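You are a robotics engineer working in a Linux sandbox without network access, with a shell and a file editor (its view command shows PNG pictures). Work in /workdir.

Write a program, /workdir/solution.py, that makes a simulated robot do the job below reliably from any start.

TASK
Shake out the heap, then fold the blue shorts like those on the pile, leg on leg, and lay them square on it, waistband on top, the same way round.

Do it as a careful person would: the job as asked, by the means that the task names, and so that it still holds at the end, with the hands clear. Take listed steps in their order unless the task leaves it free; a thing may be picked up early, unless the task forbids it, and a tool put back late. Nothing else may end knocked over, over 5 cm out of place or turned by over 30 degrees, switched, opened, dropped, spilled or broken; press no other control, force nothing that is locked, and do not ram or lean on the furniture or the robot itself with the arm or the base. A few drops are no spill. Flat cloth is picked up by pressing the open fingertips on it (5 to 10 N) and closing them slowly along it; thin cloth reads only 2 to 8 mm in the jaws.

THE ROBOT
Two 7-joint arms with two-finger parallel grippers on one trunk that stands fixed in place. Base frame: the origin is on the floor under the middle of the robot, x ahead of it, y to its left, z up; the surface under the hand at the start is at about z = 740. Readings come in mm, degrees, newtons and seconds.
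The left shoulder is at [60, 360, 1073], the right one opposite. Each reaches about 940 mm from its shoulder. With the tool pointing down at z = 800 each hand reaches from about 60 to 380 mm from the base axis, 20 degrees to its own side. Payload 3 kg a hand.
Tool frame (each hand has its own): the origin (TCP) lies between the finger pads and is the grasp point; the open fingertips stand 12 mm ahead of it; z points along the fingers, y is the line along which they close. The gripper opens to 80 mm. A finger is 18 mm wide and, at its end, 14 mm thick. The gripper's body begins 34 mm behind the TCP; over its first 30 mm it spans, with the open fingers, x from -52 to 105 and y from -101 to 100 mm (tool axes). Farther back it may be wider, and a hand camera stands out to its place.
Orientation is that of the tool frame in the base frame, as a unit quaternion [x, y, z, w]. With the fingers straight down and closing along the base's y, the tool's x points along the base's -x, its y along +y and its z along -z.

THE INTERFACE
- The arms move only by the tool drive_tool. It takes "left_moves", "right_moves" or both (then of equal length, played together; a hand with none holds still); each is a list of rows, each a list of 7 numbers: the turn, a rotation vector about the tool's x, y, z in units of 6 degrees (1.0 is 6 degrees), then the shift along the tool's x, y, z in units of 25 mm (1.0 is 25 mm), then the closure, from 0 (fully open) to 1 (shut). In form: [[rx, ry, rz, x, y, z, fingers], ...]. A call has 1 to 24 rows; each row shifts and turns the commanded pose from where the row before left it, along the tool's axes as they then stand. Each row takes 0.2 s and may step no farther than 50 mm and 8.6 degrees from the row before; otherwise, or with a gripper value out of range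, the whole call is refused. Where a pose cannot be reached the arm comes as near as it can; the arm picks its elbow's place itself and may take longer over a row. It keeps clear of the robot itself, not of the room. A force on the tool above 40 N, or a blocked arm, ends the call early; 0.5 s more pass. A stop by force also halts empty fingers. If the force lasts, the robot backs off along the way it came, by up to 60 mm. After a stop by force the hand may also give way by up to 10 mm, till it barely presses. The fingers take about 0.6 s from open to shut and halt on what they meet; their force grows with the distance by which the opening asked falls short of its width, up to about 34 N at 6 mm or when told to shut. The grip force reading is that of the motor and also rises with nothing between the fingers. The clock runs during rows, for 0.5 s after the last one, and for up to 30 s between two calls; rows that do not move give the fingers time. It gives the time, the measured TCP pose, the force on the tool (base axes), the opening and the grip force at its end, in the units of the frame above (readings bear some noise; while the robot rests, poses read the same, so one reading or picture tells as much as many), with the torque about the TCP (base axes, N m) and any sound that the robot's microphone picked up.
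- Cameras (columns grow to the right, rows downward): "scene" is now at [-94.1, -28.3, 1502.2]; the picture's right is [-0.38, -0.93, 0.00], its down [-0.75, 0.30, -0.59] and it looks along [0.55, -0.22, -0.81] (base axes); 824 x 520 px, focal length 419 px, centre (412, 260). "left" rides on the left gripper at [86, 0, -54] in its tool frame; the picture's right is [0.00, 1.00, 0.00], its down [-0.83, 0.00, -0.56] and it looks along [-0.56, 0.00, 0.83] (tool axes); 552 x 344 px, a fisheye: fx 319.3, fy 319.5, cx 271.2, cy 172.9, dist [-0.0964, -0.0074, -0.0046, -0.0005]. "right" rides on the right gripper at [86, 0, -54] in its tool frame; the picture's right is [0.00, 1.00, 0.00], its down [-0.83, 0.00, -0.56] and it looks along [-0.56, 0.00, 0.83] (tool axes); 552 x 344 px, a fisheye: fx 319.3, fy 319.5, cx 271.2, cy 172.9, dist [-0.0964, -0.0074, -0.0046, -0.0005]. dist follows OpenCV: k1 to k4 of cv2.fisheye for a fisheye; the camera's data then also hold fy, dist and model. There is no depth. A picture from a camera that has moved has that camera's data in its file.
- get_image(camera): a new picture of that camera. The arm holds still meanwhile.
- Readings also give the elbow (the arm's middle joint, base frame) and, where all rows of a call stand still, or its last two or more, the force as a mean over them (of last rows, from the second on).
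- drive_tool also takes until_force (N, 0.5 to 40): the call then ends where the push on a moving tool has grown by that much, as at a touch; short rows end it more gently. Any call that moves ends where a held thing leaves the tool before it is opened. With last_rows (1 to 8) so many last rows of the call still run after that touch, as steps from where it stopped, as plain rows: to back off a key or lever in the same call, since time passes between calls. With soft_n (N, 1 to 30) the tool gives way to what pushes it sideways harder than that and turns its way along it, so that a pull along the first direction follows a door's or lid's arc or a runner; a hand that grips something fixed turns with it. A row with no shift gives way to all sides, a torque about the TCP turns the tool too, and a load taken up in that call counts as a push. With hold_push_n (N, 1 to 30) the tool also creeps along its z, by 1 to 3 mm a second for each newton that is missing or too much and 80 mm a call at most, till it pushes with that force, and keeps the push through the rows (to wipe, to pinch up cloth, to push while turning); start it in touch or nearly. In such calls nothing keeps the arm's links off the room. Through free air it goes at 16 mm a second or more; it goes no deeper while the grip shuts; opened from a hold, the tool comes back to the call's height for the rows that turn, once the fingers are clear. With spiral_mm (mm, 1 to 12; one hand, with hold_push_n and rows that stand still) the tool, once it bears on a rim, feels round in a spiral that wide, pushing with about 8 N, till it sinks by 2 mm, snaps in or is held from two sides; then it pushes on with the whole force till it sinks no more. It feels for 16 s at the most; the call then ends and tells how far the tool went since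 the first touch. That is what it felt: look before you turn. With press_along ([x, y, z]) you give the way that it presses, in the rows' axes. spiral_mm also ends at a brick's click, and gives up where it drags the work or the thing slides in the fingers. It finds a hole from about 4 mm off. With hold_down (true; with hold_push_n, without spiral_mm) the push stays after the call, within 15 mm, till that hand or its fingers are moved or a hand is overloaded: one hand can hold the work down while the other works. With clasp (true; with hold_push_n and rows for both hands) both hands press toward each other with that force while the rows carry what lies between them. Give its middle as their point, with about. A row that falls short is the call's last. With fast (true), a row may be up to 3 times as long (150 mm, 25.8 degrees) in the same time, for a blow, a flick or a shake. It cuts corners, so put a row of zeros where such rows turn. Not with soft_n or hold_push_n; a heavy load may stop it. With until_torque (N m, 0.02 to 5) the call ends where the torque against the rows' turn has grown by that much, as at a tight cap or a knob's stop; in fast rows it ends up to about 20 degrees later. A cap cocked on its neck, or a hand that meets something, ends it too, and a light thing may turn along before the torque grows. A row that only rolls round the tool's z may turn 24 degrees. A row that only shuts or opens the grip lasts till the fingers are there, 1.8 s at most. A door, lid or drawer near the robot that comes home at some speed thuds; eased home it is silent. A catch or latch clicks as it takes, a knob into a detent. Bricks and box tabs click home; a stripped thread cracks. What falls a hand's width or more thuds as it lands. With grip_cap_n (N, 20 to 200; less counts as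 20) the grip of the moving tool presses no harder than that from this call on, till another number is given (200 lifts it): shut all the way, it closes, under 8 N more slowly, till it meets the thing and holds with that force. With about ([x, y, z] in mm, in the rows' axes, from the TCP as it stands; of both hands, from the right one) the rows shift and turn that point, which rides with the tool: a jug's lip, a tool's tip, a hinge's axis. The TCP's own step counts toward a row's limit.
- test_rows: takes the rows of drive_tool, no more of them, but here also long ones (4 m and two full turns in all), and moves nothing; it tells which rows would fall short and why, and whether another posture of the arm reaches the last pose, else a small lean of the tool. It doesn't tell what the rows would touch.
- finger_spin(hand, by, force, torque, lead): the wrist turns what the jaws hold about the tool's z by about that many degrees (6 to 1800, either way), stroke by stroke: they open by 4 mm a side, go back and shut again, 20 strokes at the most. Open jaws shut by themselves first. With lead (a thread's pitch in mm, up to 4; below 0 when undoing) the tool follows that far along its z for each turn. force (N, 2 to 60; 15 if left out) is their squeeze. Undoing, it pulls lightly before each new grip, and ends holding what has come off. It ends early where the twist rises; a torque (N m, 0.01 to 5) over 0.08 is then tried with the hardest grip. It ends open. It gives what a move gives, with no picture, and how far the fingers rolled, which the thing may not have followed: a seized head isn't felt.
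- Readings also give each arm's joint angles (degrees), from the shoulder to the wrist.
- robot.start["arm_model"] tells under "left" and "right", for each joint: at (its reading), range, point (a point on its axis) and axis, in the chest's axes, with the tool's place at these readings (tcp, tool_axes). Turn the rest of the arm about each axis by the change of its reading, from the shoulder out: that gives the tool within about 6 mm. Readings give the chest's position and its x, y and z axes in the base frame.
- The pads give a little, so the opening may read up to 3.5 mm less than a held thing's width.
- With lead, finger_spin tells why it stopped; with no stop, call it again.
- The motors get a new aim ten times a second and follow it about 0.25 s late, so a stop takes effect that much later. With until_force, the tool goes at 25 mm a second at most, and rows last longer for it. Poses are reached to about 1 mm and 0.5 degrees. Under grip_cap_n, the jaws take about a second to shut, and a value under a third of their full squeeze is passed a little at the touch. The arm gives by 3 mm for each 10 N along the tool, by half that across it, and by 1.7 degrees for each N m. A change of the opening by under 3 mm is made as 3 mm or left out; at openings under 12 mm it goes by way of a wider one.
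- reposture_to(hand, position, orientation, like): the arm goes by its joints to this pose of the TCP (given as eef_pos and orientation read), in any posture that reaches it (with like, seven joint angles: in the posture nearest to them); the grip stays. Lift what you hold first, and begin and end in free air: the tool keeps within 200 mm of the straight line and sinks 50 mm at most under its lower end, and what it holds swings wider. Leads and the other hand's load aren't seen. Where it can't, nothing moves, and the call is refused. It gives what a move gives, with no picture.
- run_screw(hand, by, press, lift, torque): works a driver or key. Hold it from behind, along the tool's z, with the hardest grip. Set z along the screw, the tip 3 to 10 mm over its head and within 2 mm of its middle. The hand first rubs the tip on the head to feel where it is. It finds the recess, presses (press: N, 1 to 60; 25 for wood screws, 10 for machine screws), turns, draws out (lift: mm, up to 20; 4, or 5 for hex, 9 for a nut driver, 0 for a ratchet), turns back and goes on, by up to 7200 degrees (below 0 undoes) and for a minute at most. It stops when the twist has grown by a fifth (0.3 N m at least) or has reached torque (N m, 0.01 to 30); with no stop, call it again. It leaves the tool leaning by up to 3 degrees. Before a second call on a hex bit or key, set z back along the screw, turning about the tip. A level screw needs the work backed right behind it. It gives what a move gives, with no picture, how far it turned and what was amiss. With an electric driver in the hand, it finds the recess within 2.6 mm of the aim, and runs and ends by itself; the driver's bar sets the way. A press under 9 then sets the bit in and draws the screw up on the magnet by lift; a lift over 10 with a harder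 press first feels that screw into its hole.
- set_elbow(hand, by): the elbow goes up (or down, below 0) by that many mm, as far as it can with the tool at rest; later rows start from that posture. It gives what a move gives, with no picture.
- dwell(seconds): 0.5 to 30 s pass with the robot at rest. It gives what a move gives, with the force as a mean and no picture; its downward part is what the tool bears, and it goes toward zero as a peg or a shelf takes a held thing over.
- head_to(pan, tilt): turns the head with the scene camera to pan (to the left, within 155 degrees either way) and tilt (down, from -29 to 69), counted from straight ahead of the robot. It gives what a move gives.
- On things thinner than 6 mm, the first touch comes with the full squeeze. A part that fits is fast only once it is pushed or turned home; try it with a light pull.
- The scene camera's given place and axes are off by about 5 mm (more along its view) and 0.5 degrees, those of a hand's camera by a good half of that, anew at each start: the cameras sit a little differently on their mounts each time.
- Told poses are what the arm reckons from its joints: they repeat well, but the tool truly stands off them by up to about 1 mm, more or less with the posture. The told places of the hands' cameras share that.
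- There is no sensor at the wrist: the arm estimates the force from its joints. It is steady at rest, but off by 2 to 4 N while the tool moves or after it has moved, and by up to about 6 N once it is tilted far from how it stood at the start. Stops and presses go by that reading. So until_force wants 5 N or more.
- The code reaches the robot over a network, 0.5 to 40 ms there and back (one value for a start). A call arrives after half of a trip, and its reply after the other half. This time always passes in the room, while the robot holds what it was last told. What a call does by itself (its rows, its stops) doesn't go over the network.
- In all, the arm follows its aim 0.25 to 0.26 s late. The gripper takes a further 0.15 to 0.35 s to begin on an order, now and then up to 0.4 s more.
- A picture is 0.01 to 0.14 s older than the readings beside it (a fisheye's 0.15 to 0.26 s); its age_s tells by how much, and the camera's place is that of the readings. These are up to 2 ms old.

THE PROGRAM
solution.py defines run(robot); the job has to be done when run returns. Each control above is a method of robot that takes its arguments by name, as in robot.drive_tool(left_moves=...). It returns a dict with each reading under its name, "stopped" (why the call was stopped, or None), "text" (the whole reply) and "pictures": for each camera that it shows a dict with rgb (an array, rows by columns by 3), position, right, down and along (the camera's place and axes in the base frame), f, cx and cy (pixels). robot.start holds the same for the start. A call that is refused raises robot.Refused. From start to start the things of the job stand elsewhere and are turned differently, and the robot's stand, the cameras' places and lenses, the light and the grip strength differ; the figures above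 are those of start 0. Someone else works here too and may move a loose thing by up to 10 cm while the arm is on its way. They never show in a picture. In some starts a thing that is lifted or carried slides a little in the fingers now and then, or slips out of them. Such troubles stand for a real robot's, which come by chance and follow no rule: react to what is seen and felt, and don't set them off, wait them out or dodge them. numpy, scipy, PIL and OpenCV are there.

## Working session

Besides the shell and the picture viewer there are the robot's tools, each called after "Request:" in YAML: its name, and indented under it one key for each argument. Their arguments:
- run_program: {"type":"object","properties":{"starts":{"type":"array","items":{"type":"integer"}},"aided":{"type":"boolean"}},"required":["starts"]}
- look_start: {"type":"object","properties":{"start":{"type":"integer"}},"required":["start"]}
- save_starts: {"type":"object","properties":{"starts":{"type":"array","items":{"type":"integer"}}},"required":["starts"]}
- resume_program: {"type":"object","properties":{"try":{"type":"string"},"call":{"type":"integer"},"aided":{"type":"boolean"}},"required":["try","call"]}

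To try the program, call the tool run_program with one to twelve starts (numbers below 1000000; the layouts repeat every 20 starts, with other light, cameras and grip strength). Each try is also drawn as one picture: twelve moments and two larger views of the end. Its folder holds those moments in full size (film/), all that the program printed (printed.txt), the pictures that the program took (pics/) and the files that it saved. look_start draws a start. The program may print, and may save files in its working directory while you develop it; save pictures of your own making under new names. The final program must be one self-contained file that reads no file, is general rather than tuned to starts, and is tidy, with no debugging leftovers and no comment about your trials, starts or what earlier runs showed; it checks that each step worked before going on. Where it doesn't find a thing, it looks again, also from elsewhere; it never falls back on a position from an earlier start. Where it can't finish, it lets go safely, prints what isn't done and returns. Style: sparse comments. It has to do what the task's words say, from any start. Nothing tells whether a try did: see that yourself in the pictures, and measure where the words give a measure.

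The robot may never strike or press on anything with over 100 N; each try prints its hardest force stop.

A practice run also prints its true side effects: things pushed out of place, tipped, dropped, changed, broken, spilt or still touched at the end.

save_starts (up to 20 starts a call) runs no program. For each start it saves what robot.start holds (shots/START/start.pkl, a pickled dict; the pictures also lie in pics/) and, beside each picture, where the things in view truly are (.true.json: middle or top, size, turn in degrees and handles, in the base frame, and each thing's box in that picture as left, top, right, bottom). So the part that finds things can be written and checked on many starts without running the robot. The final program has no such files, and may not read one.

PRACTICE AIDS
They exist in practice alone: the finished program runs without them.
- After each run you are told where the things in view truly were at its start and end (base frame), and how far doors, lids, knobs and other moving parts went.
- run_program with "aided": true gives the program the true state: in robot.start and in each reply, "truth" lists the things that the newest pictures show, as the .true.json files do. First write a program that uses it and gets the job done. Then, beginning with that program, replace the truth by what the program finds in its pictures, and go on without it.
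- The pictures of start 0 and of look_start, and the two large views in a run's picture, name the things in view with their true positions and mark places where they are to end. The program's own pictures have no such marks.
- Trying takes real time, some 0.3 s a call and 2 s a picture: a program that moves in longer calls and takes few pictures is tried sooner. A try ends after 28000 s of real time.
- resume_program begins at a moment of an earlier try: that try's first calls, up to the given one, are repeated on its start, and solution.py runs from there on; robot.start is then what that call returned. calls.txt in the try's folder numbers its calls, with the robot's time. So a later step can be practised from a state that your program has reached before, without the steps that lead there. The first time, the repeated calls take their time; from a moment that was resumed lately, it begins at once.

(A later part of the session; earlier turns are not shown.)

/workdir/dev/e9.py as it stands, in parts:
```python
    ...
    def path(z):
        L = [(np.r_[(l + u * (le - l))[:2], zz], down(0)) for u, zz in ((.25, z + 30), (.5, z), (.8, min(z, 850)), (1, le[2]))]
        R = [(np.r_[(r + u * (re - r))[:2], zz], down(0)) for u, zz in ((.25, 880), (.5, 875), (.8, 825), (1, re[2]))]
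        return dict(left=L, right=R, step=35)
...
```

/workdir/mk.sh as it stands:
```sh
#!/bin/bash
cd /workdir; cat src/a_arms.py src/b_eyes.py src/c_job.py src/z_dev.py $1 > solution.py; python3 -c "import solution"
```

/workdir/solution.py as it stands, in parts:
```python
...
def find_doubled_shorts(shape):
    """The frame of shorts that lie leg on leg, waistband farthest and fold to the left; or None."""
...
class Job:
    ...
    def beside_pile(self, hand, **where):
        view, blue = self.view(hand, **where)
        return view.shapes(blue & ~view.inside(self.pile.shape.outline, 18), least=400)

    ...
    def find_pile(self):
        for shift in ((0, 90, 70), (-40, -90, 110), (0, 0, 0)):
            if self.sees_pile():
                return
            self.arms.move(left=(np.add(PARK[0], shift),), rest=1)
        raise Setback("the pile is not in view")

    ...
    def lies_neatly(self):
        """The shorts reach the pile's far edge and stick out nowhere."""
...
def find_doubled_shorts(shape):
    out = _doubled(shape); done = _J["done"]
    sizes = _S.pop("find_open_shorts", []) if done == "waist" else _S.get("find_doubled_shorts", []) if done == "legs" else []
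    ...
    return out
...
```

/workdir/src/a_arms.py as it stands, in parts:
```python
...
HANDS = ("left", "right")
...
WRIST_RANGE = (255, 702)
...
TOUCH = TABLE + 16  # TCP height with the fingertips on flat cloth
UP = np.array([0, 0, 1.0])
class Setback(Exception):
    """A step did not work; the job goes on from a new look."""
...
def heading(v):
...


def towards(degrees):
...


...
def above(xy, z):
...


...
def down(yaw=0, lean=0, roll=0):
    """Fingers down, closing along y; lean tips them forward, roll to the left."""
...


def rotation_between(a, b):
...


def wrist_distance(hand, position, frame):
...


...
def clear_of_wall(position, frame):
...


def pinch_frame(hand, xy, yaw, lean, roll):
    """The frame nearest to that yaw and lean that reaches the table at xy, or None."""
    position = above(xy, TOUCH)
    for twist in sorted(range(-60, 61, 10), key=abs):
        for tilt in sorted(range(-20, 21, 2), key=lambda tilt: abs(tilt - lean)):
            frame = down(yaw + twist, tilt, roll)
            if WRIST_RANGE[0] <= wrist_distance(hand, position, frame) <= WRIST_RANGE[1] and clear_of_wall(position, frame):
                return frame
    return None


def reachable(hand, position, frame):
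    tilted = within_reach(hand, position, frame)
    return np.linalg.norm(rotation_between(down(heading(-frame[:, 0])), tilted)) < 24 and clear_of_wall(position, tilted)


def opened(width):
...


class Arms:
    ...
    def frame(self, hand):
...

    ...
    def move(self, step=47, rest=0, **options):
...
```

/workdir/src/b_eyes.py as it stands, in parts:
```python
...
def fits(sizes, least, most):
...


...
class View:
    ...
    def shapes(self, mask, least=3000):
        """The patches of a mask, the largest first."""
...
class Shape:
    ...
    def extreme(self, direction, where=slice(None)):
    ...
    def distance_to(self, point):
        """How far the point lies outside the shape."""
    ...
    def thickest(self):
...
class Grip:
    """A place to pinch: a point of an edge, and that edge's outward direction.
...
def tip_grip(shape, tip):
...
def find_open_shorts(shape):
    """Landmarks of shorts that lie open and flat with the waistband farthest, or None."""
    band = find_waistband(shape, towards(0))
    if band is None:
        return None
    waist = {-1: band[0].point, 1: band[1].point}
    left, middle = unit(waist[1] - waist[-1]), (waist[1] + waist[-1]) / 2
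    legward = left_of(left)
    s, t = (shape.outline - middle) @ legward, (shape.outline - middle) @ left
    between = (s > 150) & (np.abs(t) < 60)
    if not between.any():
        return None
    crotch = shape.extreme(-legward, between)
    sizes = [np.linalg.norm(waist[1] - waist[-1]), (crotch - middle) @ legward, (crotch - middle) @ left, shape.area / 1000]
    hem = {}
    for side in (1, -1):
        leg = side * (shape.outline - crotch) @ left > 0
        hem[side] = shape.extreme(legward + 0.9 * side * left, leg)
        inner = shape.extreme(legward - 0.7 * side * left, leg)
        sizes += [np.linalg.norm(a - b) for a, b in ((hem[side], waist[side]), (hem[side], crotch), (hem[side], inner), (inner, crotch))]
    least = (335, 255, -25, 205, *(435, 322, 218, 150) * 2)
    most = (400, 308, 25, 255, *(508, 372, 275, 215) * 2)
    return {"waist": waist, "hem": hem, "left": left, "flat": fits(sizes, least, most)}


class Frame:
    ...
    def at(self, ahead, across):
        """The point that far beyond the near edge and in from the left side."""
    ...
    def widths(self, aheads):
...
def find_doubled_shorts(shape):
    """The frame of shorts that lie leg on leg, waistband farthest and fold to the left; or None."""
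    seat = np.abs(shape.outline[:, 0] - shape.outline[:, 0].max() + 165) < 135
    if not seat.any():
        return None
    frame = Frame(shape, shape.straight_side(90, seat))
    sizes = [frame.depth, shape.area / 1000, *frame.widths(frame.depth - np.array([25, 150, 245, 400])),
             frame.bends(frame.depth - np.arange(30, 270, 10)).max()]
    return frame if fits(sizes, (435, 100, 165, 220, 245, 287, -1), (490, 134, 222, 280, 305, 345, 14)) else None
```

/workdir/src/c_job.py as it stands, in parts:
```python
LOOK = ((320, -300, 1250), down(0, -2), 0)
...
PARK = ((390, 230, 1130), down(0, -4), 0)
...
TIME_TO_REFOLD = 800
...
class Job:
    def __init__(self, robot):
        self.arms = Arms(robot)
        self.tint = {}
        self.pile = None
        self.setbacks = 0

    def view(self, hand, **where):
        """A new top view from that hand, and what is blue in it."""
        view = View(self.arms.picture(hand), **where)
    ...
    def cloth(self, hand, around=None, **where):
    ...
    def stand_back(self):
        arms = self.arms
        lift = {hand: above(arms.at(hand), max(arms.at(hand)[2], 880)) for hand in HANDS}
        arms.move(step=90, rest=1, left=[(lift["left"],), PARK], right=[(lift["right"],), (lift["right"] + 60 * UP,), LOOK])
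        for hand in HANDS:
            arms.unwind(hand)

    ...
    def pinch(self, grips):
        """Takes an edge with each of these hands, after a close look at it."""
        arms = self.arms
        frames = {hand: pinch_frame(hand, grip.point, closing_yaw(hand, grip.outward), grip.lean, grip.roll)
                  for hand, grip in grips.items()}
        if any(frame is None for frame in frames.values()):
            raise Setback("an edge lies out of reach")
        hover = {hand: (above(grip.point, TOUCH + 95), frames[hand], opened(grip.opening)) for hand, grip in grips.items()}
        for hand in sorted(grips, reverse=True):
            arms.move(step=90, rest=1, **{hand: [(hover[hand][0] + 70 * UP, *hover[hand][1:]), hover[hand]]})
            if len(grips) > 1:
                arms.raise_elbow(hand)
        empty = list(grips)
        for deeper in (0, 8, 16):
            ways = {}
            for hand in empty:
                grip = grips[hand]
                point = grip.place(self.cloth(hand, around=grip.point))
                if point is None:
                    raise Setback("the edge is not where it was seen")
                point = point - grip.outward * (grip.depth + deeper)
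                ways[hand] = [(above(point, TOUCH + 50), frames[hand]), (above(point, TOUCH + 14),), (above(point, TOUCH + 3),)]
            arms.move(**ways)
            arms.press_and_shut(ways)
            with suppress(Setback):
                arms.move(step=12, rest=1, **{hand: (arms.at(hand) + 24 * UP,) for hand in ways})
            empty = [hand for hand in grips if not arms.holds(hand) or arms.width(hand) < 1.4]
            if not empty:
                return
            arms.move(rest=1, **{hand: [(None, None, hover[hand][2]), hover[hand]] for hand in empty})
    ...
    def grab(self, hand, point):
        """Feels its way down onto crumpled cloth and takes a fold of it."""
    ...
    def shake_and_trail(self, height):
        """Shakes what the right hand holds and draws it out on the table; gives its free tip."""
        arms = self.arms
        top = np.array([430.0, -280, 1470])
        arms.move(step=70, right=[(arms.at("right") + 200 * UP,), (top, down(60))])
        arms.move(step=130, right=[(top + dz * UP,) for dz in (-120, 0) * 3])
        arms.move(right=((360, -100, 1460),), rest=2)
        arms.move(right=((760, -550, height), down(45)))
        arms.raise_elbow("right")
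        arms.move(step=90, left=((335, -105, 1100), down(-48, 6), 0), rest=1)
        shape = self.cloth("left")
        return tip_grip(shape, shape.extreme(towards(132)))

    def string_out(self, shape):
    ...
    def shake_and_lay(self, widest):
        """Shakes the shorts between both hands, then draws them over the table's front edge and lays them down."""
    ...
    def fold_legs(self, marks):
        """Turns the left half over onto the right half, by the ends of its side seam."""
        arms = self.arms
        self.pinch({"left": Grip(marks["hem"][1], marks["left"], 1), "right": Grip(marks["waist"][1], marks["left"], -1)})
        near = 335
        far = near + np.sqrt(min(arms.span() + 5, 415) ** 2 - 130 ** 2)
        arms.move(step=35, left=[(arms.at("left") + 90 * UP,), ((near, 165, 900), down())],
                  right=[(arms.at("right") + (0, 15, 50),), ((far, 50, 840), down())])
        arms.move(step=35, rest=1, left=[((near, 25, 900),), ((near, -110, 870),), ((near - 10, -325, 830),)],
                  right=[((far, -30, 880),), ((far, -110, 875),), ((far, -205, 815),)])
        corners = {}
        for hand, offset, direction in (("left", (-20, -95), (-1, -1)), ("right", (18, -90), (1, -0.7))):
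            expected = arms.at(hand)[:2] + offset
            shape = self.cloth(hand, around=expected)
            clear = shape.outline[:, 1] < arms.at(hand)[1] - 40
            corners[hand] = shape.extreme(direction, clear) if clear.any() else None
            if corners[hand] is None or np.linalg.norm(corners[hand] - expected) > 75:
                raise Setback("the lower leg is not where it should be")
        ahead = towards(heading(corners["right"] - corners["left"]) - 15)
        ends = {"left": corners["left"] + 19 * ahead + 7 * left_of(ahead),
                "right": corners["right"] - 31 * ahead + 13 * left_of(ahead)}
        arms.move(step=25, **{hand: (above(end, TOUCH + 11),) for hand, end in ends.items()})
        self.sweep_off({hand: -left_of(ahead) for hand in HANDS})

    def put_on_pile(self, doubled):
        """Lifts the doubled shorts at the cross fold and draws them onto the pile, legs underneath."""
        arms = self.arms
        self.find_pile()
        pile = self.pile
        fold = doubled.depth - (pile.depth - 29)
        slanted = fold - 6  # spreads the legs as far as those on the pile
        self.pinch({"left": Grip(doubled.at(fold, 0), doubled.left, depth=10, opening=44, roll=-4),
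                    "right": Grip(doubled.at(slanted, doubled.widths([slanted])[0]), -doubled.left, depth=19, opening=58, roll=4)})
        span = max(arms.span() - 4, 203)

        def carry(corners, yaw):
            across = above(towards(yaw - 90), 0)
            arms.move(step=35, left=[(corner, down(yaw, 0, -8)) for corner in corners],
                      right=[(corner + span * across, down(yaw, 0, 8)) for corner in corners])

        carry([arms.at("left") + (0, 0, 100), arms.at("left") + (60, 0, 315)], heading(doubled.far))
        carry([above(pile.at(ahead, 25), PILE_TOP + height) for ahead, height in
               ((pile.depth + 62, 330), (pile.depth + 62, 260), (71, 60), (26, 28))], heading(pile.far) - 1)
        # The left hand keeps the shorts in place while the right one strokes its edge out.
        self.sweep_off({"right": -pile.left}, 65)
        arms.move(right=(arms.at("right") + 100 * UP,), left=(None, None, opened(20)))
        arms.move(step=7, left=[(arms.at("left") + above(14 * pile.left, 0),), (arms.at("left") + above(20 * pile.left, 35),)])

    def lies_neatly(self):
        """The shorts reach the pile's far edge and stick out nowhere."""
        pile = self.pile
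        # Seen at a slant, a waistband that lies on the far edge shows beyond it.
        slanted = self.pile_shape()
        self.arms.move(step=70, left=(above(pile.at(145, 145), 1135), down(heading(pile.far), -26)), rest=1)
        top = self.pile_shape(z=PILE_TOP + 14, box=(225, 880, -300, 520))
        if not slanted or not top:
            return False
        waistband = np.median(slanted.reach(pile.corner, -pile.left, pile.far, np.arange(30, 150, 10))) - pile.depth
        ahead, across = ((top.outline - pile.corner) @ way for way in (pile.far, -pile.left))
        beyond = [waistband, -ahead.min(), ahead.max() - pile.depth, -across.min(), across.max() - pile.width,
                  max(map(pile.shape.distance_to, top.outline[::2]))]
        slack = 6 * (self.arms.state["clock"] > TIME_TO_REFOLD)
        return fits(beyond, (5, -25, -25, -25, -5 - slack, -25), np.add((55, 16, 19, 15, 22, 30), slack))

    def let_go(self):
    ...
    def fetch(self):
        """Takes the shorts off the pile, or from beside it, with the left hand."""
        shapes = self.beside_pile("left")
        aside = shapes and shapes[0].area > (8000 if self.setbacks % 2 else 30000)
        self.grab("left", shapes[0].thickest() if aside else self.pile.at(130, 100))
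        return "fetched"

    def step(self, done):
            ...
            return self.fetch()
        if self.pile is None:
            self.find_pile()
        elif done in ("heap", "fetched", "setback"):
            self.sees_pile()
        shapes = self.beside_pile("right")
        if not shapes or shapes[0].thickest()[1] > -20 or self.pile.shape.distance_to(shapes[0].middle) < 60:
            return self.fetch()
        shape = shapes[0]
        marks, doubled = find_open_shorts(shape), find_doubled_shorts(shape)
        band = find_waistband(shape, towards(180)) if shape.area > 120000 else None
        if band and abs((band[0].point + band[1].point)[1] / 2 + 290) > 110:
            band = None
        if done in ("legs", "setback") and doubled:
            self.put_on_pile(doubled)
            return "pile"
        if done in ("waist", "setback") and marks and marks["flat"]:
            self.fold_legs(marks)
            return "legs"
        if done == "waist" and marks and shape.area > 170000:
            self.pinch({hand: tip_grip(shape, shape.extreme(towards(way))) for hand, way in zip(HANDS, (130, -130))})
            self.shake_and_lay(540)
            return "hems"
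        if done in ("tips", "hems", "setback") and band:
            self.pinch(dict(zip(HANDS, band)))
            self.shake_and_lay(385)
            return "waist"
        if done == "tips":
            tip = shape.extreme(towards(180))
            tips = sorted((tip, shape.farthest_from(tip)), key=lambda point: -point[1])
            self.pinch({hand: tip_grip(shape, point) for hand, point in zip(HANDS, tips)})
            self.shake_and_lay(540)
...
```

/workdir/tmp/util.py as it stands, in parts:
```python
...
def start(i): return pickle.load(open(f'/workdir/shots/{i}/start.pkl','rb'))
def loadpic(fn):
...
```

```bash
cd /workdir; mkdir -p dev/bak030; cp src/*.py dev/bak030/; python3 - <<'E'
import re
def sub(path, old, new):
    s=open(path).read(); assert s.count(old)==1,(old,s.count(old)); open(path,'w').write(s.replace(old,new))
c='src/c_job.py'; b='src/b_eyes.py'; a='src/a_arms.py'
sub(c,"""        shape = self.cloth("left")
        return tip_grip(shape, shape.extreme(towards(132)))
""","""        while True:
            shape = self.cloth("left")
            tip = shape.extreme(towards(132))
            if self.pile.shape.distance_to(tip) > 60 or arms.at("right")[2] > 1080:
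                return tip_grip(shape, tip)
            arms.move(right=(arms.at("right") + (0, -25, 50),), rest=1)  # makes room for a finger beside the pile
""")
sub(c,"""        if done == "waist" and marks and shape.area > 170000:
            self.pinch({hand: tip_grip(shape, shape.extreme(towards(way))) for hand, way in zip(HANDS, (130, -130))})
            self.shake_and_lay(540)
            return "hems"
""","")
sub(c,"""        self.pile = None
        self.setbacks = 0
""","""        self.pile = None
        self.over_pile = False
        self.extra_depth = 0.0
        self.setbacks = 0
""")
sub(c,"""        fold = doubled.depth - (pile.depth - 29)
        slanted = fold - 6  # spreads the legs as far as those on the pile
        self.pinch({"left": Grip(doubled.at(fold, 0), doubled.left, depth=10, opening=44, roll=-4),
                    "right": Grip(doubled.at(slanted, doubled.widths([slanted])[0]), -doubled.left, depth=19, opening=58, roll=4)})
        span = max(arms.span() - 4, 203)
""","""        fold = doubled.depth - (pile.depth - 31 + self.extra_depth)
        skewed = fold - 6  # spreads the legs as far as those on the pile
        seams = doubled.at(skewed, doubled.widths([skewed])[0])
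        self.pinch({"left": Grip(doubled.at(fold, 0), doubled.left, depth=10, opening=44, roll=-4),
                    "right": Grip(seams, -doubled.left, depth=19, opening=58, roll=4)})
        span = max(arms.span() - 4, 203)
""")
sub(c,"""heading(doubled.far))
""","""heading(doubled.far))
        self.over_pile = True
""")
sub(c,"(71, 60), (26, 28))]","(73, 60), (28, 28))]")
sub(c,"""        arms.move(step=7, left=[(arms.at("left") + above(14 * pile.left, 0),), (arms.at("left") + above(20 * pile.left, 35),)])
""","""        arms.move(step=7, left=[(arms.at("left") + above(out * pile.left, up),) for out, up in ((14, 0), (20, 35))])
""")
sub(c,"""        slack = 6 * (self.arms.state["clock"] > TIME_TO_REFOLD)
        return fits(beyond, (5, -25, -25, -25, -5 - slack, -25), np.add((55, 16, 19, 15, 22, 30), slack))
""","""        self.extra_depth = np.clip(self.extra_depth + (17 - waistband) / 2, -8, 8)
        return fits(beyond, (3, -25, -25, -25, -5, -25), (55, 16, 19, 15, 22, 30))
""")
sub(c,"""        aside = shapes and shapes[0].area > (8000 if self.setbacks % 2 else 30000)
        self.grab("left", shapes[0].thickest() if aside else self.pile.at(130, 100))
        return "fetched"
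""","""        if shapes and shapes[0].area > (30000 if self.over_pile and self.setbacks % 2 == 0 else 8000):
            self.grab("left", shapes[0].thickest())
        elif self.over_pile:
            self.grab("left", self.pile.at(130, 100))
        else:
            raise Setback("the shorts are not in view")
        return "fetched"
""")
sub(c,"""        shape = shapes[0]
        marks, doubled""","""        shape, self.over_pile = shapes[0], False
        marks, doubled""")
sub(c,"""        arms.move(step=90, rest=1, left=[(lift["left"],), PARK], right=[(lift["right"],), (lift["right"] + 60 * UP,), LOOK])
""","""        arms.move(step=90, rest=1, left=[(lift["left"],), PARK],
                  right=[(lift["right"],), (lift["right"] + 60 * UP,), LOOK])
""")
sub(c,"""        hover = {hand: (above(grip.point, TOUCH + 95), frames[hand], opened(grip.opening)) for hand, grip in grips.items()}
""","""        hover = {hand: (above(grip.point, TOUCH + 95), frames[hand], opened(grip.opening))
                 for hand, grip in grips.items()}
""")
sub(c,"""[(above(point, TOUCH + 50), frames[hand]), (above(point, TOUCH + 14),), (above(point, TOUCH + 3),)]""",
"""[(above(point, TOUCH + height), frames[hand]) for height in (50, 14, 3)]""")
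sub(c,"""        self.pinch({"left": Grip(marks["hem"][1], marks["left"], 1), "right": Grip(marks["waist"][1], marks["left"], -1)})
""","""        self.pinch({"left": Grip(marks["hem"][1], marks["left"], 1),
                    "right": Grip(marks["waist"][1], marks["left"], -1)})
""")
sub(b,"""    return frame if fits(sizes, (435, 100, 165, 220, 245, 287, -1), (490, 134, 222, 280, 305, 345, 14)) else None""",
"""    return frame if fits(sizes, (445, 111, 172, 227, 252, 290, -1), (485, 123, 210, 252, 282, 326, 12)) else None""")
sub(b,"""    sizes = [np.linalg.norm(waist[1] - waist[-1]), (crotch - middle) @ legward, (crotch - middle) @ left, shape.area / 1000]
""","""    sizes = [np.linalg.norm(waist[1] - waist[-1]), (crotch - middle) @ legward, (crotch - middle) @ left,
             shape.area / 1000]
""")
sub(b,"""        sizes += [np.linalg.norm(a - b) for a, b in ((hem[side], waist[side]), (hem[side], crotch), (hem[side], inner), (inner, crotch))]
""","""        sizes += [np.linalg.norm(a - b) for a, b in
                  ((hem[side], waist[side]), (hem[side], crotch), (hem[side], inner), (inner, crotch))]
""")
sub(a,"""            if WRIST_RANGE[0] <= wrist_distance(hand, position, frame) <= WRIST_RANGE[1] and clear_of_wall(position, frame):
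""","""            if nearest <= wrist_distance(hand, position, frame) <= farthest and clear_of_wall(position, frame):
""")
sub(a,"""    position = above(xy, TOUCH)
""","""    position, (nearest, farthest) = above(xy, TOUCH), WRIST_RANGE
""")
sub(a,"""    return np.linalg.norm(rotation_between(down(heading(-frame[:, 0])), tilted)) < 24 and clear_of_wall(position, tilted)
""","""    upright = down(heading(-frame[:, 0]))
    return np.linalg.norm(rotation_between(upright, tilted)) < 24 and clear_of_wall(position, tilted)
""")
E
cat src/a_arms.py src/b_eyes.py src/c_job.py > solution.py; awk 'length>120{print FILENAME": "FNR": "length}' src/[abc]_*.py; python3 -m pyflakes solution.py 2>&1 | head; cat tmp/smoke.py; cd tmp; python3 lk.py 030 'setback|heap 1|tips .*>(setback|hems)'
```

```text
python3.13: No module named pyflakes
import sys,glob
sys.path.insert(0,'/workdir')
from util import *
import solution as S, os
os.chdir('/tmp')
class R:
    class Refused(Exception): pass
    def __init__(s,ps): s.start=start(0); s.ps=ps
    def get_image(s,camera): return {'pictures':{camera:s.ps[camera].pop(0)}}
for d in sorted(glob.glob('/workdir/runs/026_*')):
    L=[loadpic(f) for f in sorted(glob.glob(d+'/pics/*left.png'))]; Rr=[loadpic(f) for f in sorted(glob.glob(d+'/pics/*right.png'))]
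    ks=[i for i,p in enumerate(L) if p['position'][2]>1190 and p['along'][2]<-.97]
    if not ks: continue
    j=S.Job(R({'left':[L[1],L[ks[-1]+1],L[ks[-1]]],'right':[Rr[1]]})); j.arms.move=lambda **k:None
    j.find_pile(); sh=j.beside_pile('right')
    print(d[-7:],[round(s.area) for s in sh],round(j.pile.shape.distance_to(sh[0].middle)),sh[0].thickest(),j.lies_neatly(),S._f(S._S['lies_neatly']))
```

View /workdir/tmp/o.png

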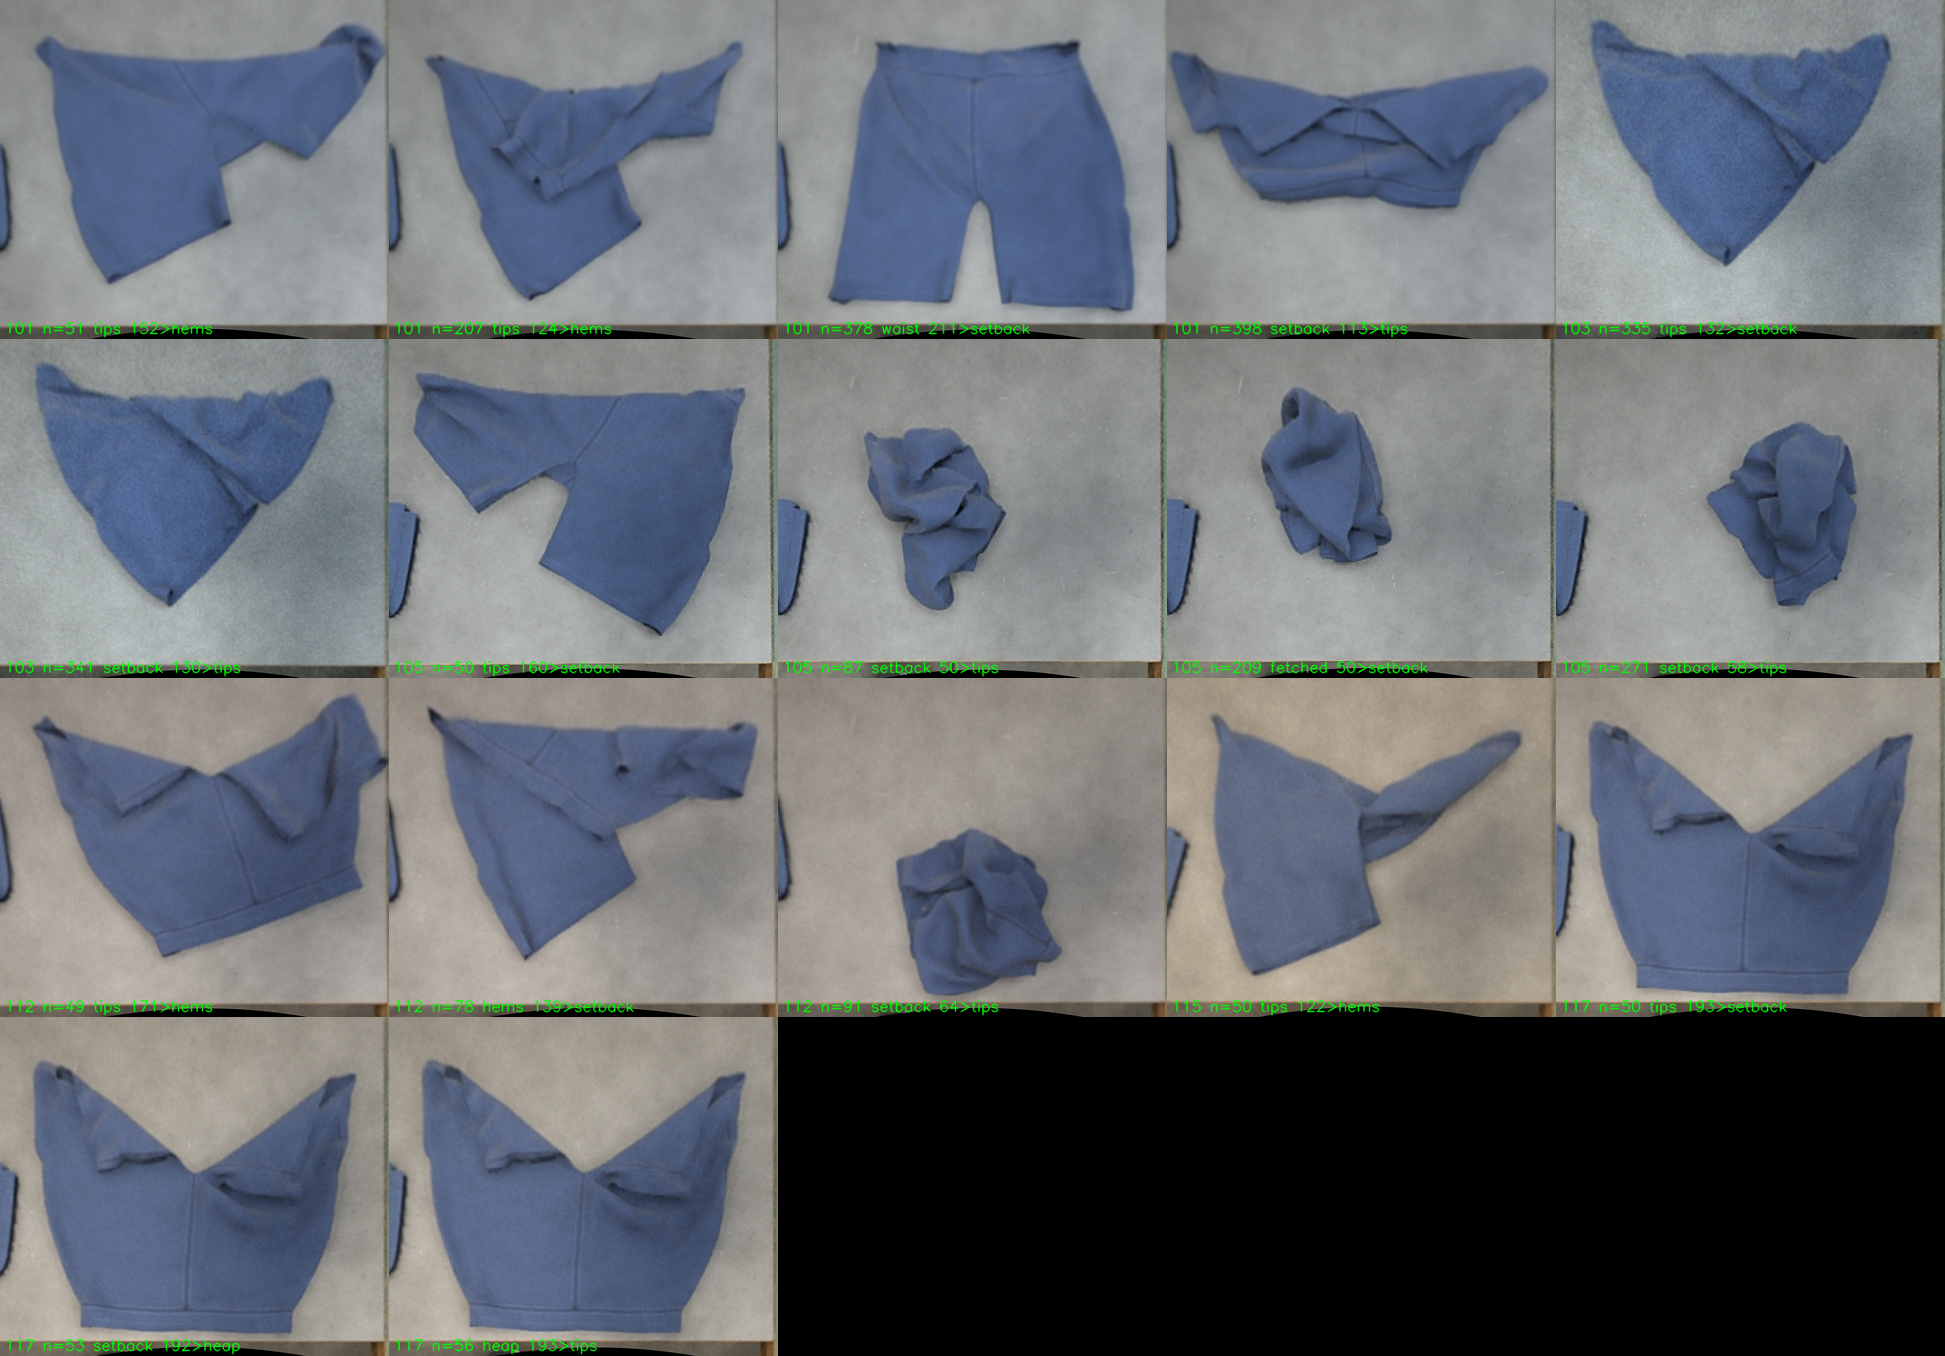

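```bash
cd /workdir/tmp; cat > smoke2.py <<'E'
import sys,glob,re
sys.path.insert(0,'/workdir')
from util import *
import solution as S
rec={}
_f=S.fits
def fits(s,a,b): rec[sys._getframe(1).f_code.co_name]=np.round(s); return _f(s,a,b)
S.fits=fits
class R:
    class Refused(Exception): pass
    def __init__(s,ps): s.start=start(0); s.ps=ps
    def get_image(s,camera): return {'pictures':{camera:s.ps[camera].pop(0)}}
for d in sorted(glob.glob('/workdir/runs/030_*')):
    L=[loadpic(f) for f in sorted(glob.glob(d+'/pics/*left.png'))]; Rr=[loadpic(f) for f in sorted(glob.glob(d+'/pics/*right.png'))]
    looks=[p for p in Rr[1:] if p['position'][2]>1290]
    ks=[i for i,p in enumerate(L) if p['position'][2]>1190 and p['along'][2]<-.97]
    j=S.Job(R({'left':[L[1],L[ks[-1]-2],L[ks[-1]]],'right':[looks[0],looks[-1]]})); j.arms.move=lambda **k:None
    j.find_pile(); j.beside_pile('right'); dbl=S.find_doubled_shorts(j.beside_pile('right')[0])
    print(d[-8:],bool(dbl),rec['find_doubled_shorts'],j.lies_neatly(),rec['lies_neatly'],round(j.extra_depth,1))
E
python3 smoke2.py; cat fake.py | head -40; python3 - <<'E'
import ast,builtins,sys
src=open('/workdir/solution.py').read(); t=ast.parse(src)
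names={n.id for n in ast.walk(t) if isinstance(n,ast.Name) and isinstance(n.ctx,ast.Load)}|{n.attr for n in ast.walk(t) if isinstance(n,ast.Attribute)}
defs=[n.name for n in ast.walk(t) if isinstance(n,(ast.FunctionDef,ast.ClassDef))]
stores={n.id for n in ast.walk(t) if isinstance(n,ast.Name) and isinstance(n.ctx,ast.Store)}
print('unused',[d for d in defs+list(stores) if d not in names])
known=stores|set(defs)|set(dir(builtins))|{a.arg for a in ast.walk(t) if isinstance(a,ast.arg)}|{(a.asname or a.name) for a in ast.walk(t) if isinstance(a,ast.alias)}
print('undefined',[n.id for n in ast.walk(t) if isinstance(n,ast.Name) and n.id not in known])
E
```

```text
start100 True [464. 117. 190. 241. 270. 312.   4.] False [-1274.     5.     9.     3.    17.    19.] 8.0
start101 True [462. 114. 187. 237. 269. 314.   3.] False [-1.27e+03  3.00e+00  1.70e+01  5.00e+00  1.00e+00  1.60e+01] 8.0
start103 True [475. 119. 185. 236. 265. 311.   3.] False [-1.267e+03  1.400e+01 -8.000e+00  1.000e+00  1.400e+01  1.500e+01] 8.0
start105 True [464. 119. 191. 244. 273. 313.   2.] False [-1267.     4.     7.    -8.    19.    20.] 8.0
start112 True [466. 117. 185. 238. 267. 312.   7.] False [-1.274e+03  1.200e+01  1.700e+01 -1.000e+00 -4.000e+00  1.500e+01] 8.0
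start113 True [464. 117. 186. 240. 270. 316.   2.] False [-1271.    11.    15.    -4.    15.    20.] 8.0
start114 True [464. 117. 192. 240. 263. 305.   3.] False [-1272.    15.     2.     3.     6.    18.] 8.0
start115 True [464. 116. 187. 238. 269. 309.   3.] False [-1272.     8.     8.     4.     4.    10.] 8.0
start116 True [458. 114. 200. 234. 267. 311.   4.] False [-1270.    14.    12.    -8.     9.    18.] 8.0
start117 True [473. 118. 186. 240. 271. 317.   4.] False [-1269.    -0.     9.     7.    -2.    12.] 8.0
start118 True [470. 117. 195. 236. 264. 309.   2.] False [-1.268e+03  1.100e+01 -1.000e+00  2.000e+00  3.000e+00  1.200e+01] 8.0
start119 False [462. 123. 195. 260. 289. 332.   5.] False [-1274.    -3.    10.     6.    11.    13.] 8.0
from marks import *
for l,p,sh in list(looks('012*'))+list(looks('011*')):
    d=S.find_doubled_shorts(sh); print(l,d.sizes.round(),d.ok,d.corner.round(),S.heading(d.far))
for s in (0,1,2,3,4,5,7,8,10,13,14,18):
    p=loadpic(sorted(glob.glob(f'/workdir/runs/014_start{s}/pics/*left.png'))[1])
    v=S.View(p,z=770,cell=1.5); sh=max(v.shapes(v.blue(v.table_tint())),key=lambda s:s.middle[1])
    a,b=sh.straight_side(90),sh.straight_side(180)
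    f=S.Frame(sh,S.unit(a-S.left_of(b)))
    t=json.load(open(f'/workdir/shots/{s}/pics/000_scene.true.json'))['things']; t=max((x for x in t if 'yaw' in x),key=lambda x:x['centre'][2])
    u=S.towards(t['yaw']+90); d=f.corner-t['centre'][:2]
    print(s,round(S.heading(a)-180-t['yaw'],1),round((S.heading(b)-270-t['yaw']+180)%360-180,1),round(d@u),round(d@S.left_of(u)),round(f.depth),round(f.width),f.corner.round())
print(S.closing_yaw('left',S.towards(90)),S.closing_yaw('right',S.towards(-90)),S.closing_yaw('left',S.towards(180)),S.closing_yaw('right',S.towards(180)))
unused ['__init__', '__init__', '__init__', '__init__', '__init__', '__init__', '_']
undefined ['refusal', 'setback']
```

```bash
cd /workdir/tmp; sed -i "s/L\[ks\[-1\]-2\]/[p for p in L if abs(p['position'][2]-1190)<5 and p['along'][2]>-.9][-1]/" smoke2.py; python3 smoke2.py; cd ..; cmp <(cat src/a_arms.py src/b_eyes.py src/c_job.py) solution.py && cp solution.py dev/final_A.py
```

```text
start100 True [464. 117. 190. 241. 270. 312.   4.] True [26.  5.  9.  3. 17. 19.] -4.3
start101 True [462. 114. 187. 237. 269. 314.   3.] True [24.  3. 17.  5.  1. 16.] -3.5
start103 True [475. 119. 185. 236. 265. 311.   3.] False [ 1. 14. -8.  1. 14. 15.] 7.8
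start105 True [464. 119. 191. 244. 273. 313.   2.] True [15.  4.  7. -8. 19. 20.] 0.8
start112 True [466. 117. 185. 238. 267. 312.   7.] True [20. 12. 17. -1. -4. 15.] -1.7
start113 True [464. 117. 186. 240. 270. 316.   2.] True [22. 11. 15. -4. 15. 20.] -2.6
start114 True [464. 117. 192. 240. 263. 305.   3.] True [13. 15.  2.  3.  6. 18.] 2.0
start115 True [464. 116. 187. 238. 269. 309.   3.] True [21.  8.  8.  4.  4. 10.] -1.8
start116 True [458. 114. 200. 234. 267. 311.   4.] True [17. 14. 12. -8.  9. 18.] 0.2
start117 True [473. 118. 186. 240. 271. 317.   4.] True [19. -0.  9.  7. -2. 12.] -1.2
start118 True [470. 117. 195. 236. 264. 309.   2.] True [15. 11. -1.  2.  3. 12.] 1.0
start119 False [462. 123. 195. 260. 289. 332.   5.] True [25. -3. 10.  6. 11. 13.] -3.9
```

Request:
run_program:
  starts: [102,104,106,107,108,109,110,111,121,123,125,139]
  aided: false

```text
start 102: the program ran to its end; ended at 917 s after 469 calls; force stops 0; side effects: none; picture: runs/031_start102/film.png
truly, at the start (base frame, mm): blue work shorts middle [444.0, -144.0, 773.0], its own corners (two of the hem, then the upper outer ends) [[398.0, -134.0, 741.0], [407.0, -263.0, 741.0], [512.0, -262.0, 745.0], [537.0, -114.0, 742.0]], the middle of its top edge [464.0, -220.0, 741.0], 18% lying open; folded work shorts middle [510.0, 204.0, 764.0], turned -77.0 degrees; folded work shorts middle [502.0, 207.0, 748.0], turned -79.0 degrees
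truly, at the end (base frame, mm): blue work shorts middle [496.0, 219.0, 783.0], its own corners (two of the hem, then the upper outer ends) [[586.0, 62.0, 772.0], [618.0, 66.0, 782.0], [641.0, 192.0, 787.0], [641.0, 225.0, 795.0]], the middle of its top edge [596.0, 371.0, 775.0], 30% lying open; folded work shorts middle [510.0, 204.0, 764.0], turned -77.0 degrees; folded work shorts middle [502.0, 207.0, 748.0], turned -79.0 degrees
Trying again: the cloth slipped from the left hand.
Trying again: an edge lies out of reach.
Trying again: an edge lies out of reach.
Trying again: an edge lies out of reach.

start 104: the program ran to its end; ended at 245 s after 133 calls; force stops 0; side effects: none; picture: runs/031_start104/film.png
truly, at the start (base frame, mm): blue work shorts middle [456.0, -185.0, 773.0], its own corners (two of the hem, then the upper outer ends) [[502.0, -196.0, 741.0], [493.0, -67.0, 741.0], [388.0, -67.0, 745.0], [363.0, -216.0, 742.0]], the middle of its top edge [436.0, -110.0, 741.0], 18% lying open; folded work shorts middle [499.0, 202.0, 764.0], turned -79.0 degrees; folded work shorts middle [492.0, 204.0, 748.0], turned -80.0 degrees
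truly, at the end (base frame, mm): blue work shorts middle [479.0, 208.0, 782.0], its own corners (two of the hem, then the upper outer ends) [[559.0, 29.0, 756.0], [537.0, 49.0, 769.0], [634.0, 209.0, 812.0], [643.0, 188.0, 785.0]], the middle of its top edge [607.0, 366.0, 778.0], 32% lying open; folded work shorts middle [499.0, 202.0, 764.0], turned -79.0 degrees; folded work shorts middle [492.0, 204.0, 748.0], turned -80.0 degrees

start 106: the program ran to its end; ended at 249 s after 136 calls; force stops 0; side effects: none; picture: runs/031_start106/film.png
truly, at the start (base frame, mm): blue work shorts middle [444.0, -144.0, 773.0], its own corners (two of the hem, then the upper outer ends) [[398.0, -134.0, 741.0], [407.0, -263.0, 741.0], [512.0, -262.0, 745.0], [537.0, -114.0, 742.0]], the middle of its top edge [464.0, -220.0, 741.0], 18% lying open; folded work shorts middle [499.0, 172.0, 764.0], turned -100.0 degrees; folded work shorts middle [492.0, 178.0, 748.0], turned -101.0 degrees
truly, at the end (base frame, mm): blue work shorts middle [487.0, 196.0, 783.0], its own corners (two of the hem, then the upper outer ends) [[517.0, 6.0, 771.0], [483.0, 34.0, 773.0], [643.0, 142.0, 793.0], [633.0, 125.0, 785.0]], the middle of its top edge [644.0, 301.0, 776.0], 32% lying open; folded work shorts middle [499.0, 172.0, 764.0], turned -100.0 degrees; folded work shorts middle [492.0, 178.0, 748.0], turned -101.0 degrees

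start 107: the program ran to its end; ended at 218 s after 120 calls; force stops 0; side effects: none; picture: runs/031_start107/film.png
truly, at the start (base frame, mm): blue work shorts middle [437.0, -156.0, 774.0], its own corners (two of the hem, then the upper outer ends) [[416.0, -112.0, 741.0], [405.0, -224.0, 741.0], [399.0, -233.0, 766.0], [399.0, -117.0, 762.0]], the middle of its top edge [438.0, -239.0, 784.0], 18% lying open; folded work shorts middle [492.0, 219.0, 764.0], turned -98.0 degrees; folded work shorts middle [483.0, 224.0, 748.0], turned -100.0 degrees
truly, at the end (base frame, mm): blue work shorts middle [477.0, 240.0, 783.0], its own corners (two of the hem, then the upper outer ends) [[500.0, 72.0, 773.0], [516.0, 49.0, 775.0], [612.0, 159.0, 782.0], [620.0, 182.0, 788.0]], the middle of its top edge [638.0, 344.0, 775.0], 31% lying open; folded work shorts middle [492.0, 219.0, 764.0], turned -98.0 degrees; folded work shorts middle [483.0, 224.0, 748.0], turned -100.0 degrees

start 108: the program ran to its end; ended at 533 s after 301 calls; force stops 0; side effects: none; picture: runs/031_start108/film.png
truly, at the start (base frame, mm): blue work shorts middle [456.0, -185.0, 773.0], its own corners (two of the hem, then the upper outer ends) [[502.0, -196.0, 741.0], [493.0, -67.0, 741.0], [388.0, -67.0, 745.0], [363.0, -216.0, 742.0]], the middle of its top edge [436.0, -110.0, 741.0], 18% lying open; folded work shorts middle [554.0, 175.0, 764.0], turned -92.0 degrees; folded work shorts middle [544.0, 172.0, 748.0], turned -93.0 degrees
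truly, at the end (base frame, mm): blue work shorts middle [615.0, -245.0, 756.0], its own corners (two of the hem, then the upper outer ends) [[609.0, 24.0, 760.0], [678.0, -556.0, 779.0], [478.0, -235.0, 747.0], [617.0, -7.0, 777.0]], the middle of its top edge [594.0, -86.0, 772.0], 38% lying open; folded work shorts middle [554.0, 175.0, 764.0], turned -92.0 degrees; folded work shorts middle [544.0, 172.0, 748.0], turned -93.0 degrees
Trying again: an edge lies out of reach.
Trying again: the fingers did not catch the heap.
Trying again: an arm is too twisted to come near the trunk.
Trying again: the shorts are not in view.
Trying again: the shorts are not in view.
Trying again: the shorts are not in view.
Trying again: the shorts are not in view.
Trying again: the shorts are not in view.
Trying again: the shorts are not in view.
Trying again: the shorts are not in view.
Trying again: the shorts are not in view.
Not done: the shorts do not lie neatly folded on the pile.

start 109: the program ran to its end; ended at 909 s after 468 calls; force stops 0; side effects: none; picture: runs/031_start109/film.png
truly, at the start (base frame, mm): blue work shorts middle [456.0, -185.0, 773.0], its own corners (two of the hem, then the upper outer ends) [[502.0, -196.0, 741.0], [493.0, -67.0, 741.0], [388.0, -67.0, 745.0], [363.0, -216.0, 742.0]], the middle of its top edge [436.0, -110.0, 741.0], 18% lying open; folded work shorts middle [567.0, 196.0, 764.0], turned -81.0 degrees; folded work shorts middle [559.0, 197.0, 748.0], turned -82.0 degrees
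truly, at the end (base frame, mm): blue work shorts middle [553.0, 204.0, 783.0], its own corners (two of the hem, then the upper outer ends) [[634.0, 29.0, 753.0], [605.0, 52.0, 774.0], [713.0, 205.0, 795.0], [705.0, 185.0, 791.0]], the middle of its top edge [669.0, 357.0, 782.0], 31% lying open; folded work shorts middle [567.0, 196.0, 764.0], turned -81.0 degrees; folded work shorts middle [559.0, 197.0, 748.0], turned -82.0 degrees
Trying again: the cloth slipped from the left hand.
Trying again: the edge is not where it was seen.
Trying again: the cloth slipped from the right hand.
Trying again: the cloth slipped from the right hand.

start 110: the program ran to its end; ended at 1387 s after 714 calls; force stops 0; side effects: none; picture: runs/031_start110/film.png
truly, at the start (base frame, mm): blue work shorts middle [463.0, -174.0, 774.0], its own corners (two of the hem, then the upper outer ends) [[484.0, -218.0, 741.0], [495.0, -105.0, 741.0], [501.0, -96.0, 766.0], [502.0, -213.0, 762.0]], the middle of its top edge [462.0, -90.0, 784.0], 18% lying open; folded work shorts middle [532.0, 216.0, 764.0], turned -93.0 degrees; folded work shorts middle [521.0, 216.0, 748.0], turned -95.0 degrees
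truly, at the end (base frame, mm): blue work shorts middle [515.0, 230.0, 783.0], its own corners (two of the hem, then the upper outer ends) [[525.0, 61.0, 772.0], [561.0, 39.0, 770.0], [665.0, 156.0, 778.0], [662.0, 194.0, 798.0]], the middle of its top edge [668.0, 353.0, 774.0], 32% lying open; folded work shorts middle [532.0, 216.0, 764.0], turned -93.0 degrees; folded work shorts middle [521.0, 216.0, 748.0], turned -95.0 degrees
Trying again: a move was refused: row 1 steps farther than a row can; nothing moved.
Trying again: the cloth slipped from the right hand.

start 111: the program ran to its end; ended at 208 s after 115 calls; force stops 0; side effects: none; picture: runs/031_start111/film.png
truly, at the start (base frame, mm): blue work shorts middle [463.0, -174.0, 774.0], its own corners (two of the hem, then the upper outer ends) [[484.0, -218.0, 741.0], [495.0, -105.0, 741.0], [501.0, -96.0, 766.0], [502.0, -213.0, 762.0]], the middle of its top edge [462.0, -90.0, 784.0], 18% lying open; folded work shorts middle [462.0, 190.0, 764.0], turned -85.0 degrees; folded work shorts middle [453.0, 189.0, 748.0], turned -86.0 degrees
truly, at the end (base frame, mm): blue work shorts middle [450.0, 203.0, 784.0], its own corners (two of the hem, then the upper outer ends) [[507.0, 31.0, 758.0], [487.0, 55.0, 779.0], [597.0, 200.0, 815.0], [598.0, 164.0, 794.0]], the middle of its top edge [588.0, 336.0, 787.0], 31% lying open; folded work shorts middle [462.0, 190.0, 764.0], turned -85.0 degrees; folded work shorts middle [453.0, 189.0, 748.0], turned -86.0 degrees

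start 121: the program ran to its end; ended at 752 s after 405 calls; force stops 0; side effects: none; picture: runs/031_start121/film.png
truly, at the start (base frame, mm): blue work shorts middle [444.0, -144.0, 773.0], its own corners (two of the hem, then the upper outer ends) [[398.0, -134.0, 741.0], [407.0, -263.0, 741.0], [512.0, -262.0, 745.0], [537.0, -114.0, 742.0]], the middle of its top edge [464.0, -220.0, 741.0], 18% lying open; folded work shorts middle [498.0, 197.0, 764.0], turned -79.0 degrees; folded work shorts middle [492.0, 199.0, 748.0], turned -81.0 degrees
truly, at the end (base frame, mm): blue work shorts middle [486.0, 207.0, 783.0], its own corners (two of the hem, then the upper outer ends) [[576.0, 38.0, 774.0], [553.0, 68.0, 773.0], [640.0, 204.0, 797.0], [636.0, 181.0, 779.0]], the middle of its top edge [607.0, 358.0, 781.0], 31% lying open; folded work shorts middle [498.0, 197.0, 764.0], turned -79.0 degrees; folded work shorts middle [492.0, 199.0, 748.0], turned -81.0 degrees
Trying again: an edge lies out of reach.
Trying again: an edge lies out of reach.

start 123: the program ran to its end; ended at 454 s after 248 calls; force stops 0; side effects: none; picture: runs/031_start123/film.png
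truly, at the start (base frame, mm): blue work shorts middle [463.0, -174.0, 774.0], its own corners (two of the hem, then the upper outer ends) [[484.0, -218.0, 741.0], [495.0, -105.0, 741.0], [501.0, -96.0, 766.0], [502.0, -213.0, 762.0]], the middle of its top edge [462.0, -90.0, 784.0], 18% lying open; folded work shorts middle [548.0, 244.0, 764.0], turned -86.0 degrees; folded work shorts middle [540.0, 243.0, 748.0], turned -87.0 degrees
truly, at the end (base frame, mm): blue work shorts middle [545.0, 260.0, 784.0], its own corners (two of the hem, then the upper outer ends) [[615.0, 95.0, 769.0], [594.0, 111.0, 785.0], [697.0, 243.0, 803.0], [686.0, 204.0, 786.0]], the middle of its top edge [687.0, 379.0, 781.0], 31% lying open; folded work shorts middle [548.0, 244.0, 764.0], turned -86.0 degrees; folded work shorts middle [540.0, 243.0, 748.0], turned -87.0 degrees
Trying again: an edge lies out of reach.

start 125: the program ran to its end; ended at 2271 s after 1195 calls; force stops 1, the hardest at 40 N; side effects: none; picture: runs/031_start125/film.png
truly, at the start (base frame, mm): blue work shorts middle [456.0, -185.0, 773.0], its own corners (two of the hem, then the upper outer ends) [[502.0, -196.0, 741.0], [493.0, -67.0, 741.0], [388.0, -67.0, 745.0], [363.0, -216.0, 742.0]], the middle of its top edge [436.0, -110.0, 741.0], 18% lying open; folded work shorts middle [476.0, 155.0, 764.0], turned -93.0 degrees; folded work shorts middle [465.0, 154.0, 748.0], turned -95.0 degrees
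truly, at the end (base frame, mm): blue work shorts middle [580.0, -285.0, 748.0], its own corners (two of the hem, then the upper outer ends) [[747.0, -567.0, 775.0], [779.0, 23.0, 749.0], [374.0, -98.0, 754.0], [365.0, -453.0, 743.0]], the middle of its top edge [365.0, -275.0, 748.0], 69% lying open; folded work shorts middle [476.0, 155.0, 764.0], turned -93.0 degrees; folded work shorts middle [465.0, 154.0, 748.0], turned -95.0 degrees
Trying again: a move was stopped: stopped in row 4 (left hand): the force on the tool passed its limit at 40 N (the readings are from after the stop); the commanded pose is now the measured one.
Trying again: the shorts still hang in a bunch.
Trying again: an arm is too twisted to come near the trunk.
Trying again: an arm is too twisted to come near the trunk.
Trying again: an edge lies out of reach.
Not done: the shorts do not lie neatly folded on the pile.

start 139: the program ran to its end; ended at 834 s after 433 calls; force stops 0; side effects: none; picture: runs/031_start139/film.png
truly, at the start (base frame, mm): blue work shorts middle [456.0, -186.0, 773.0], its own corners (two of the hem, then the upper outer ends) [[502.0, -196.0, 741.0], [493.0, -67.0, 741.0], [388.0, -68.0, 745.0], [363.0, -216.0, 742.0]], the middle of its top edge [436.0, -110.0, 741.0], 18% lying open; folded work shorts middle [551.0, 195.0, 764.0], turned -91.0 degrees; folded work shorts middle [541.0, 190.0, 748.0], turned -92.0 degrees
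truly, at the end (base frame, mm): blue work shorts middle [533.0, 211.0, 782.0], its own corners (two of the hem, then the upper outer ends) [[534.0, 38.0, 758.0], [574.0, 24.0, 773.0], [694.0, 166.0, 783.0], [696.0, 188.0, 795.0]], the middle of its top edge [689.0, 345.0, 773.0], 32% lying open; folded work shorts middle [551.0, 195.0, 764.0], turned -90.0 degrees; folded work shorts middle [541.0, 190.0, 748.0], turned -92.0 degrees
Trying again: an edge lies out of reach.
Trying again: an edge lies out of reach.
```

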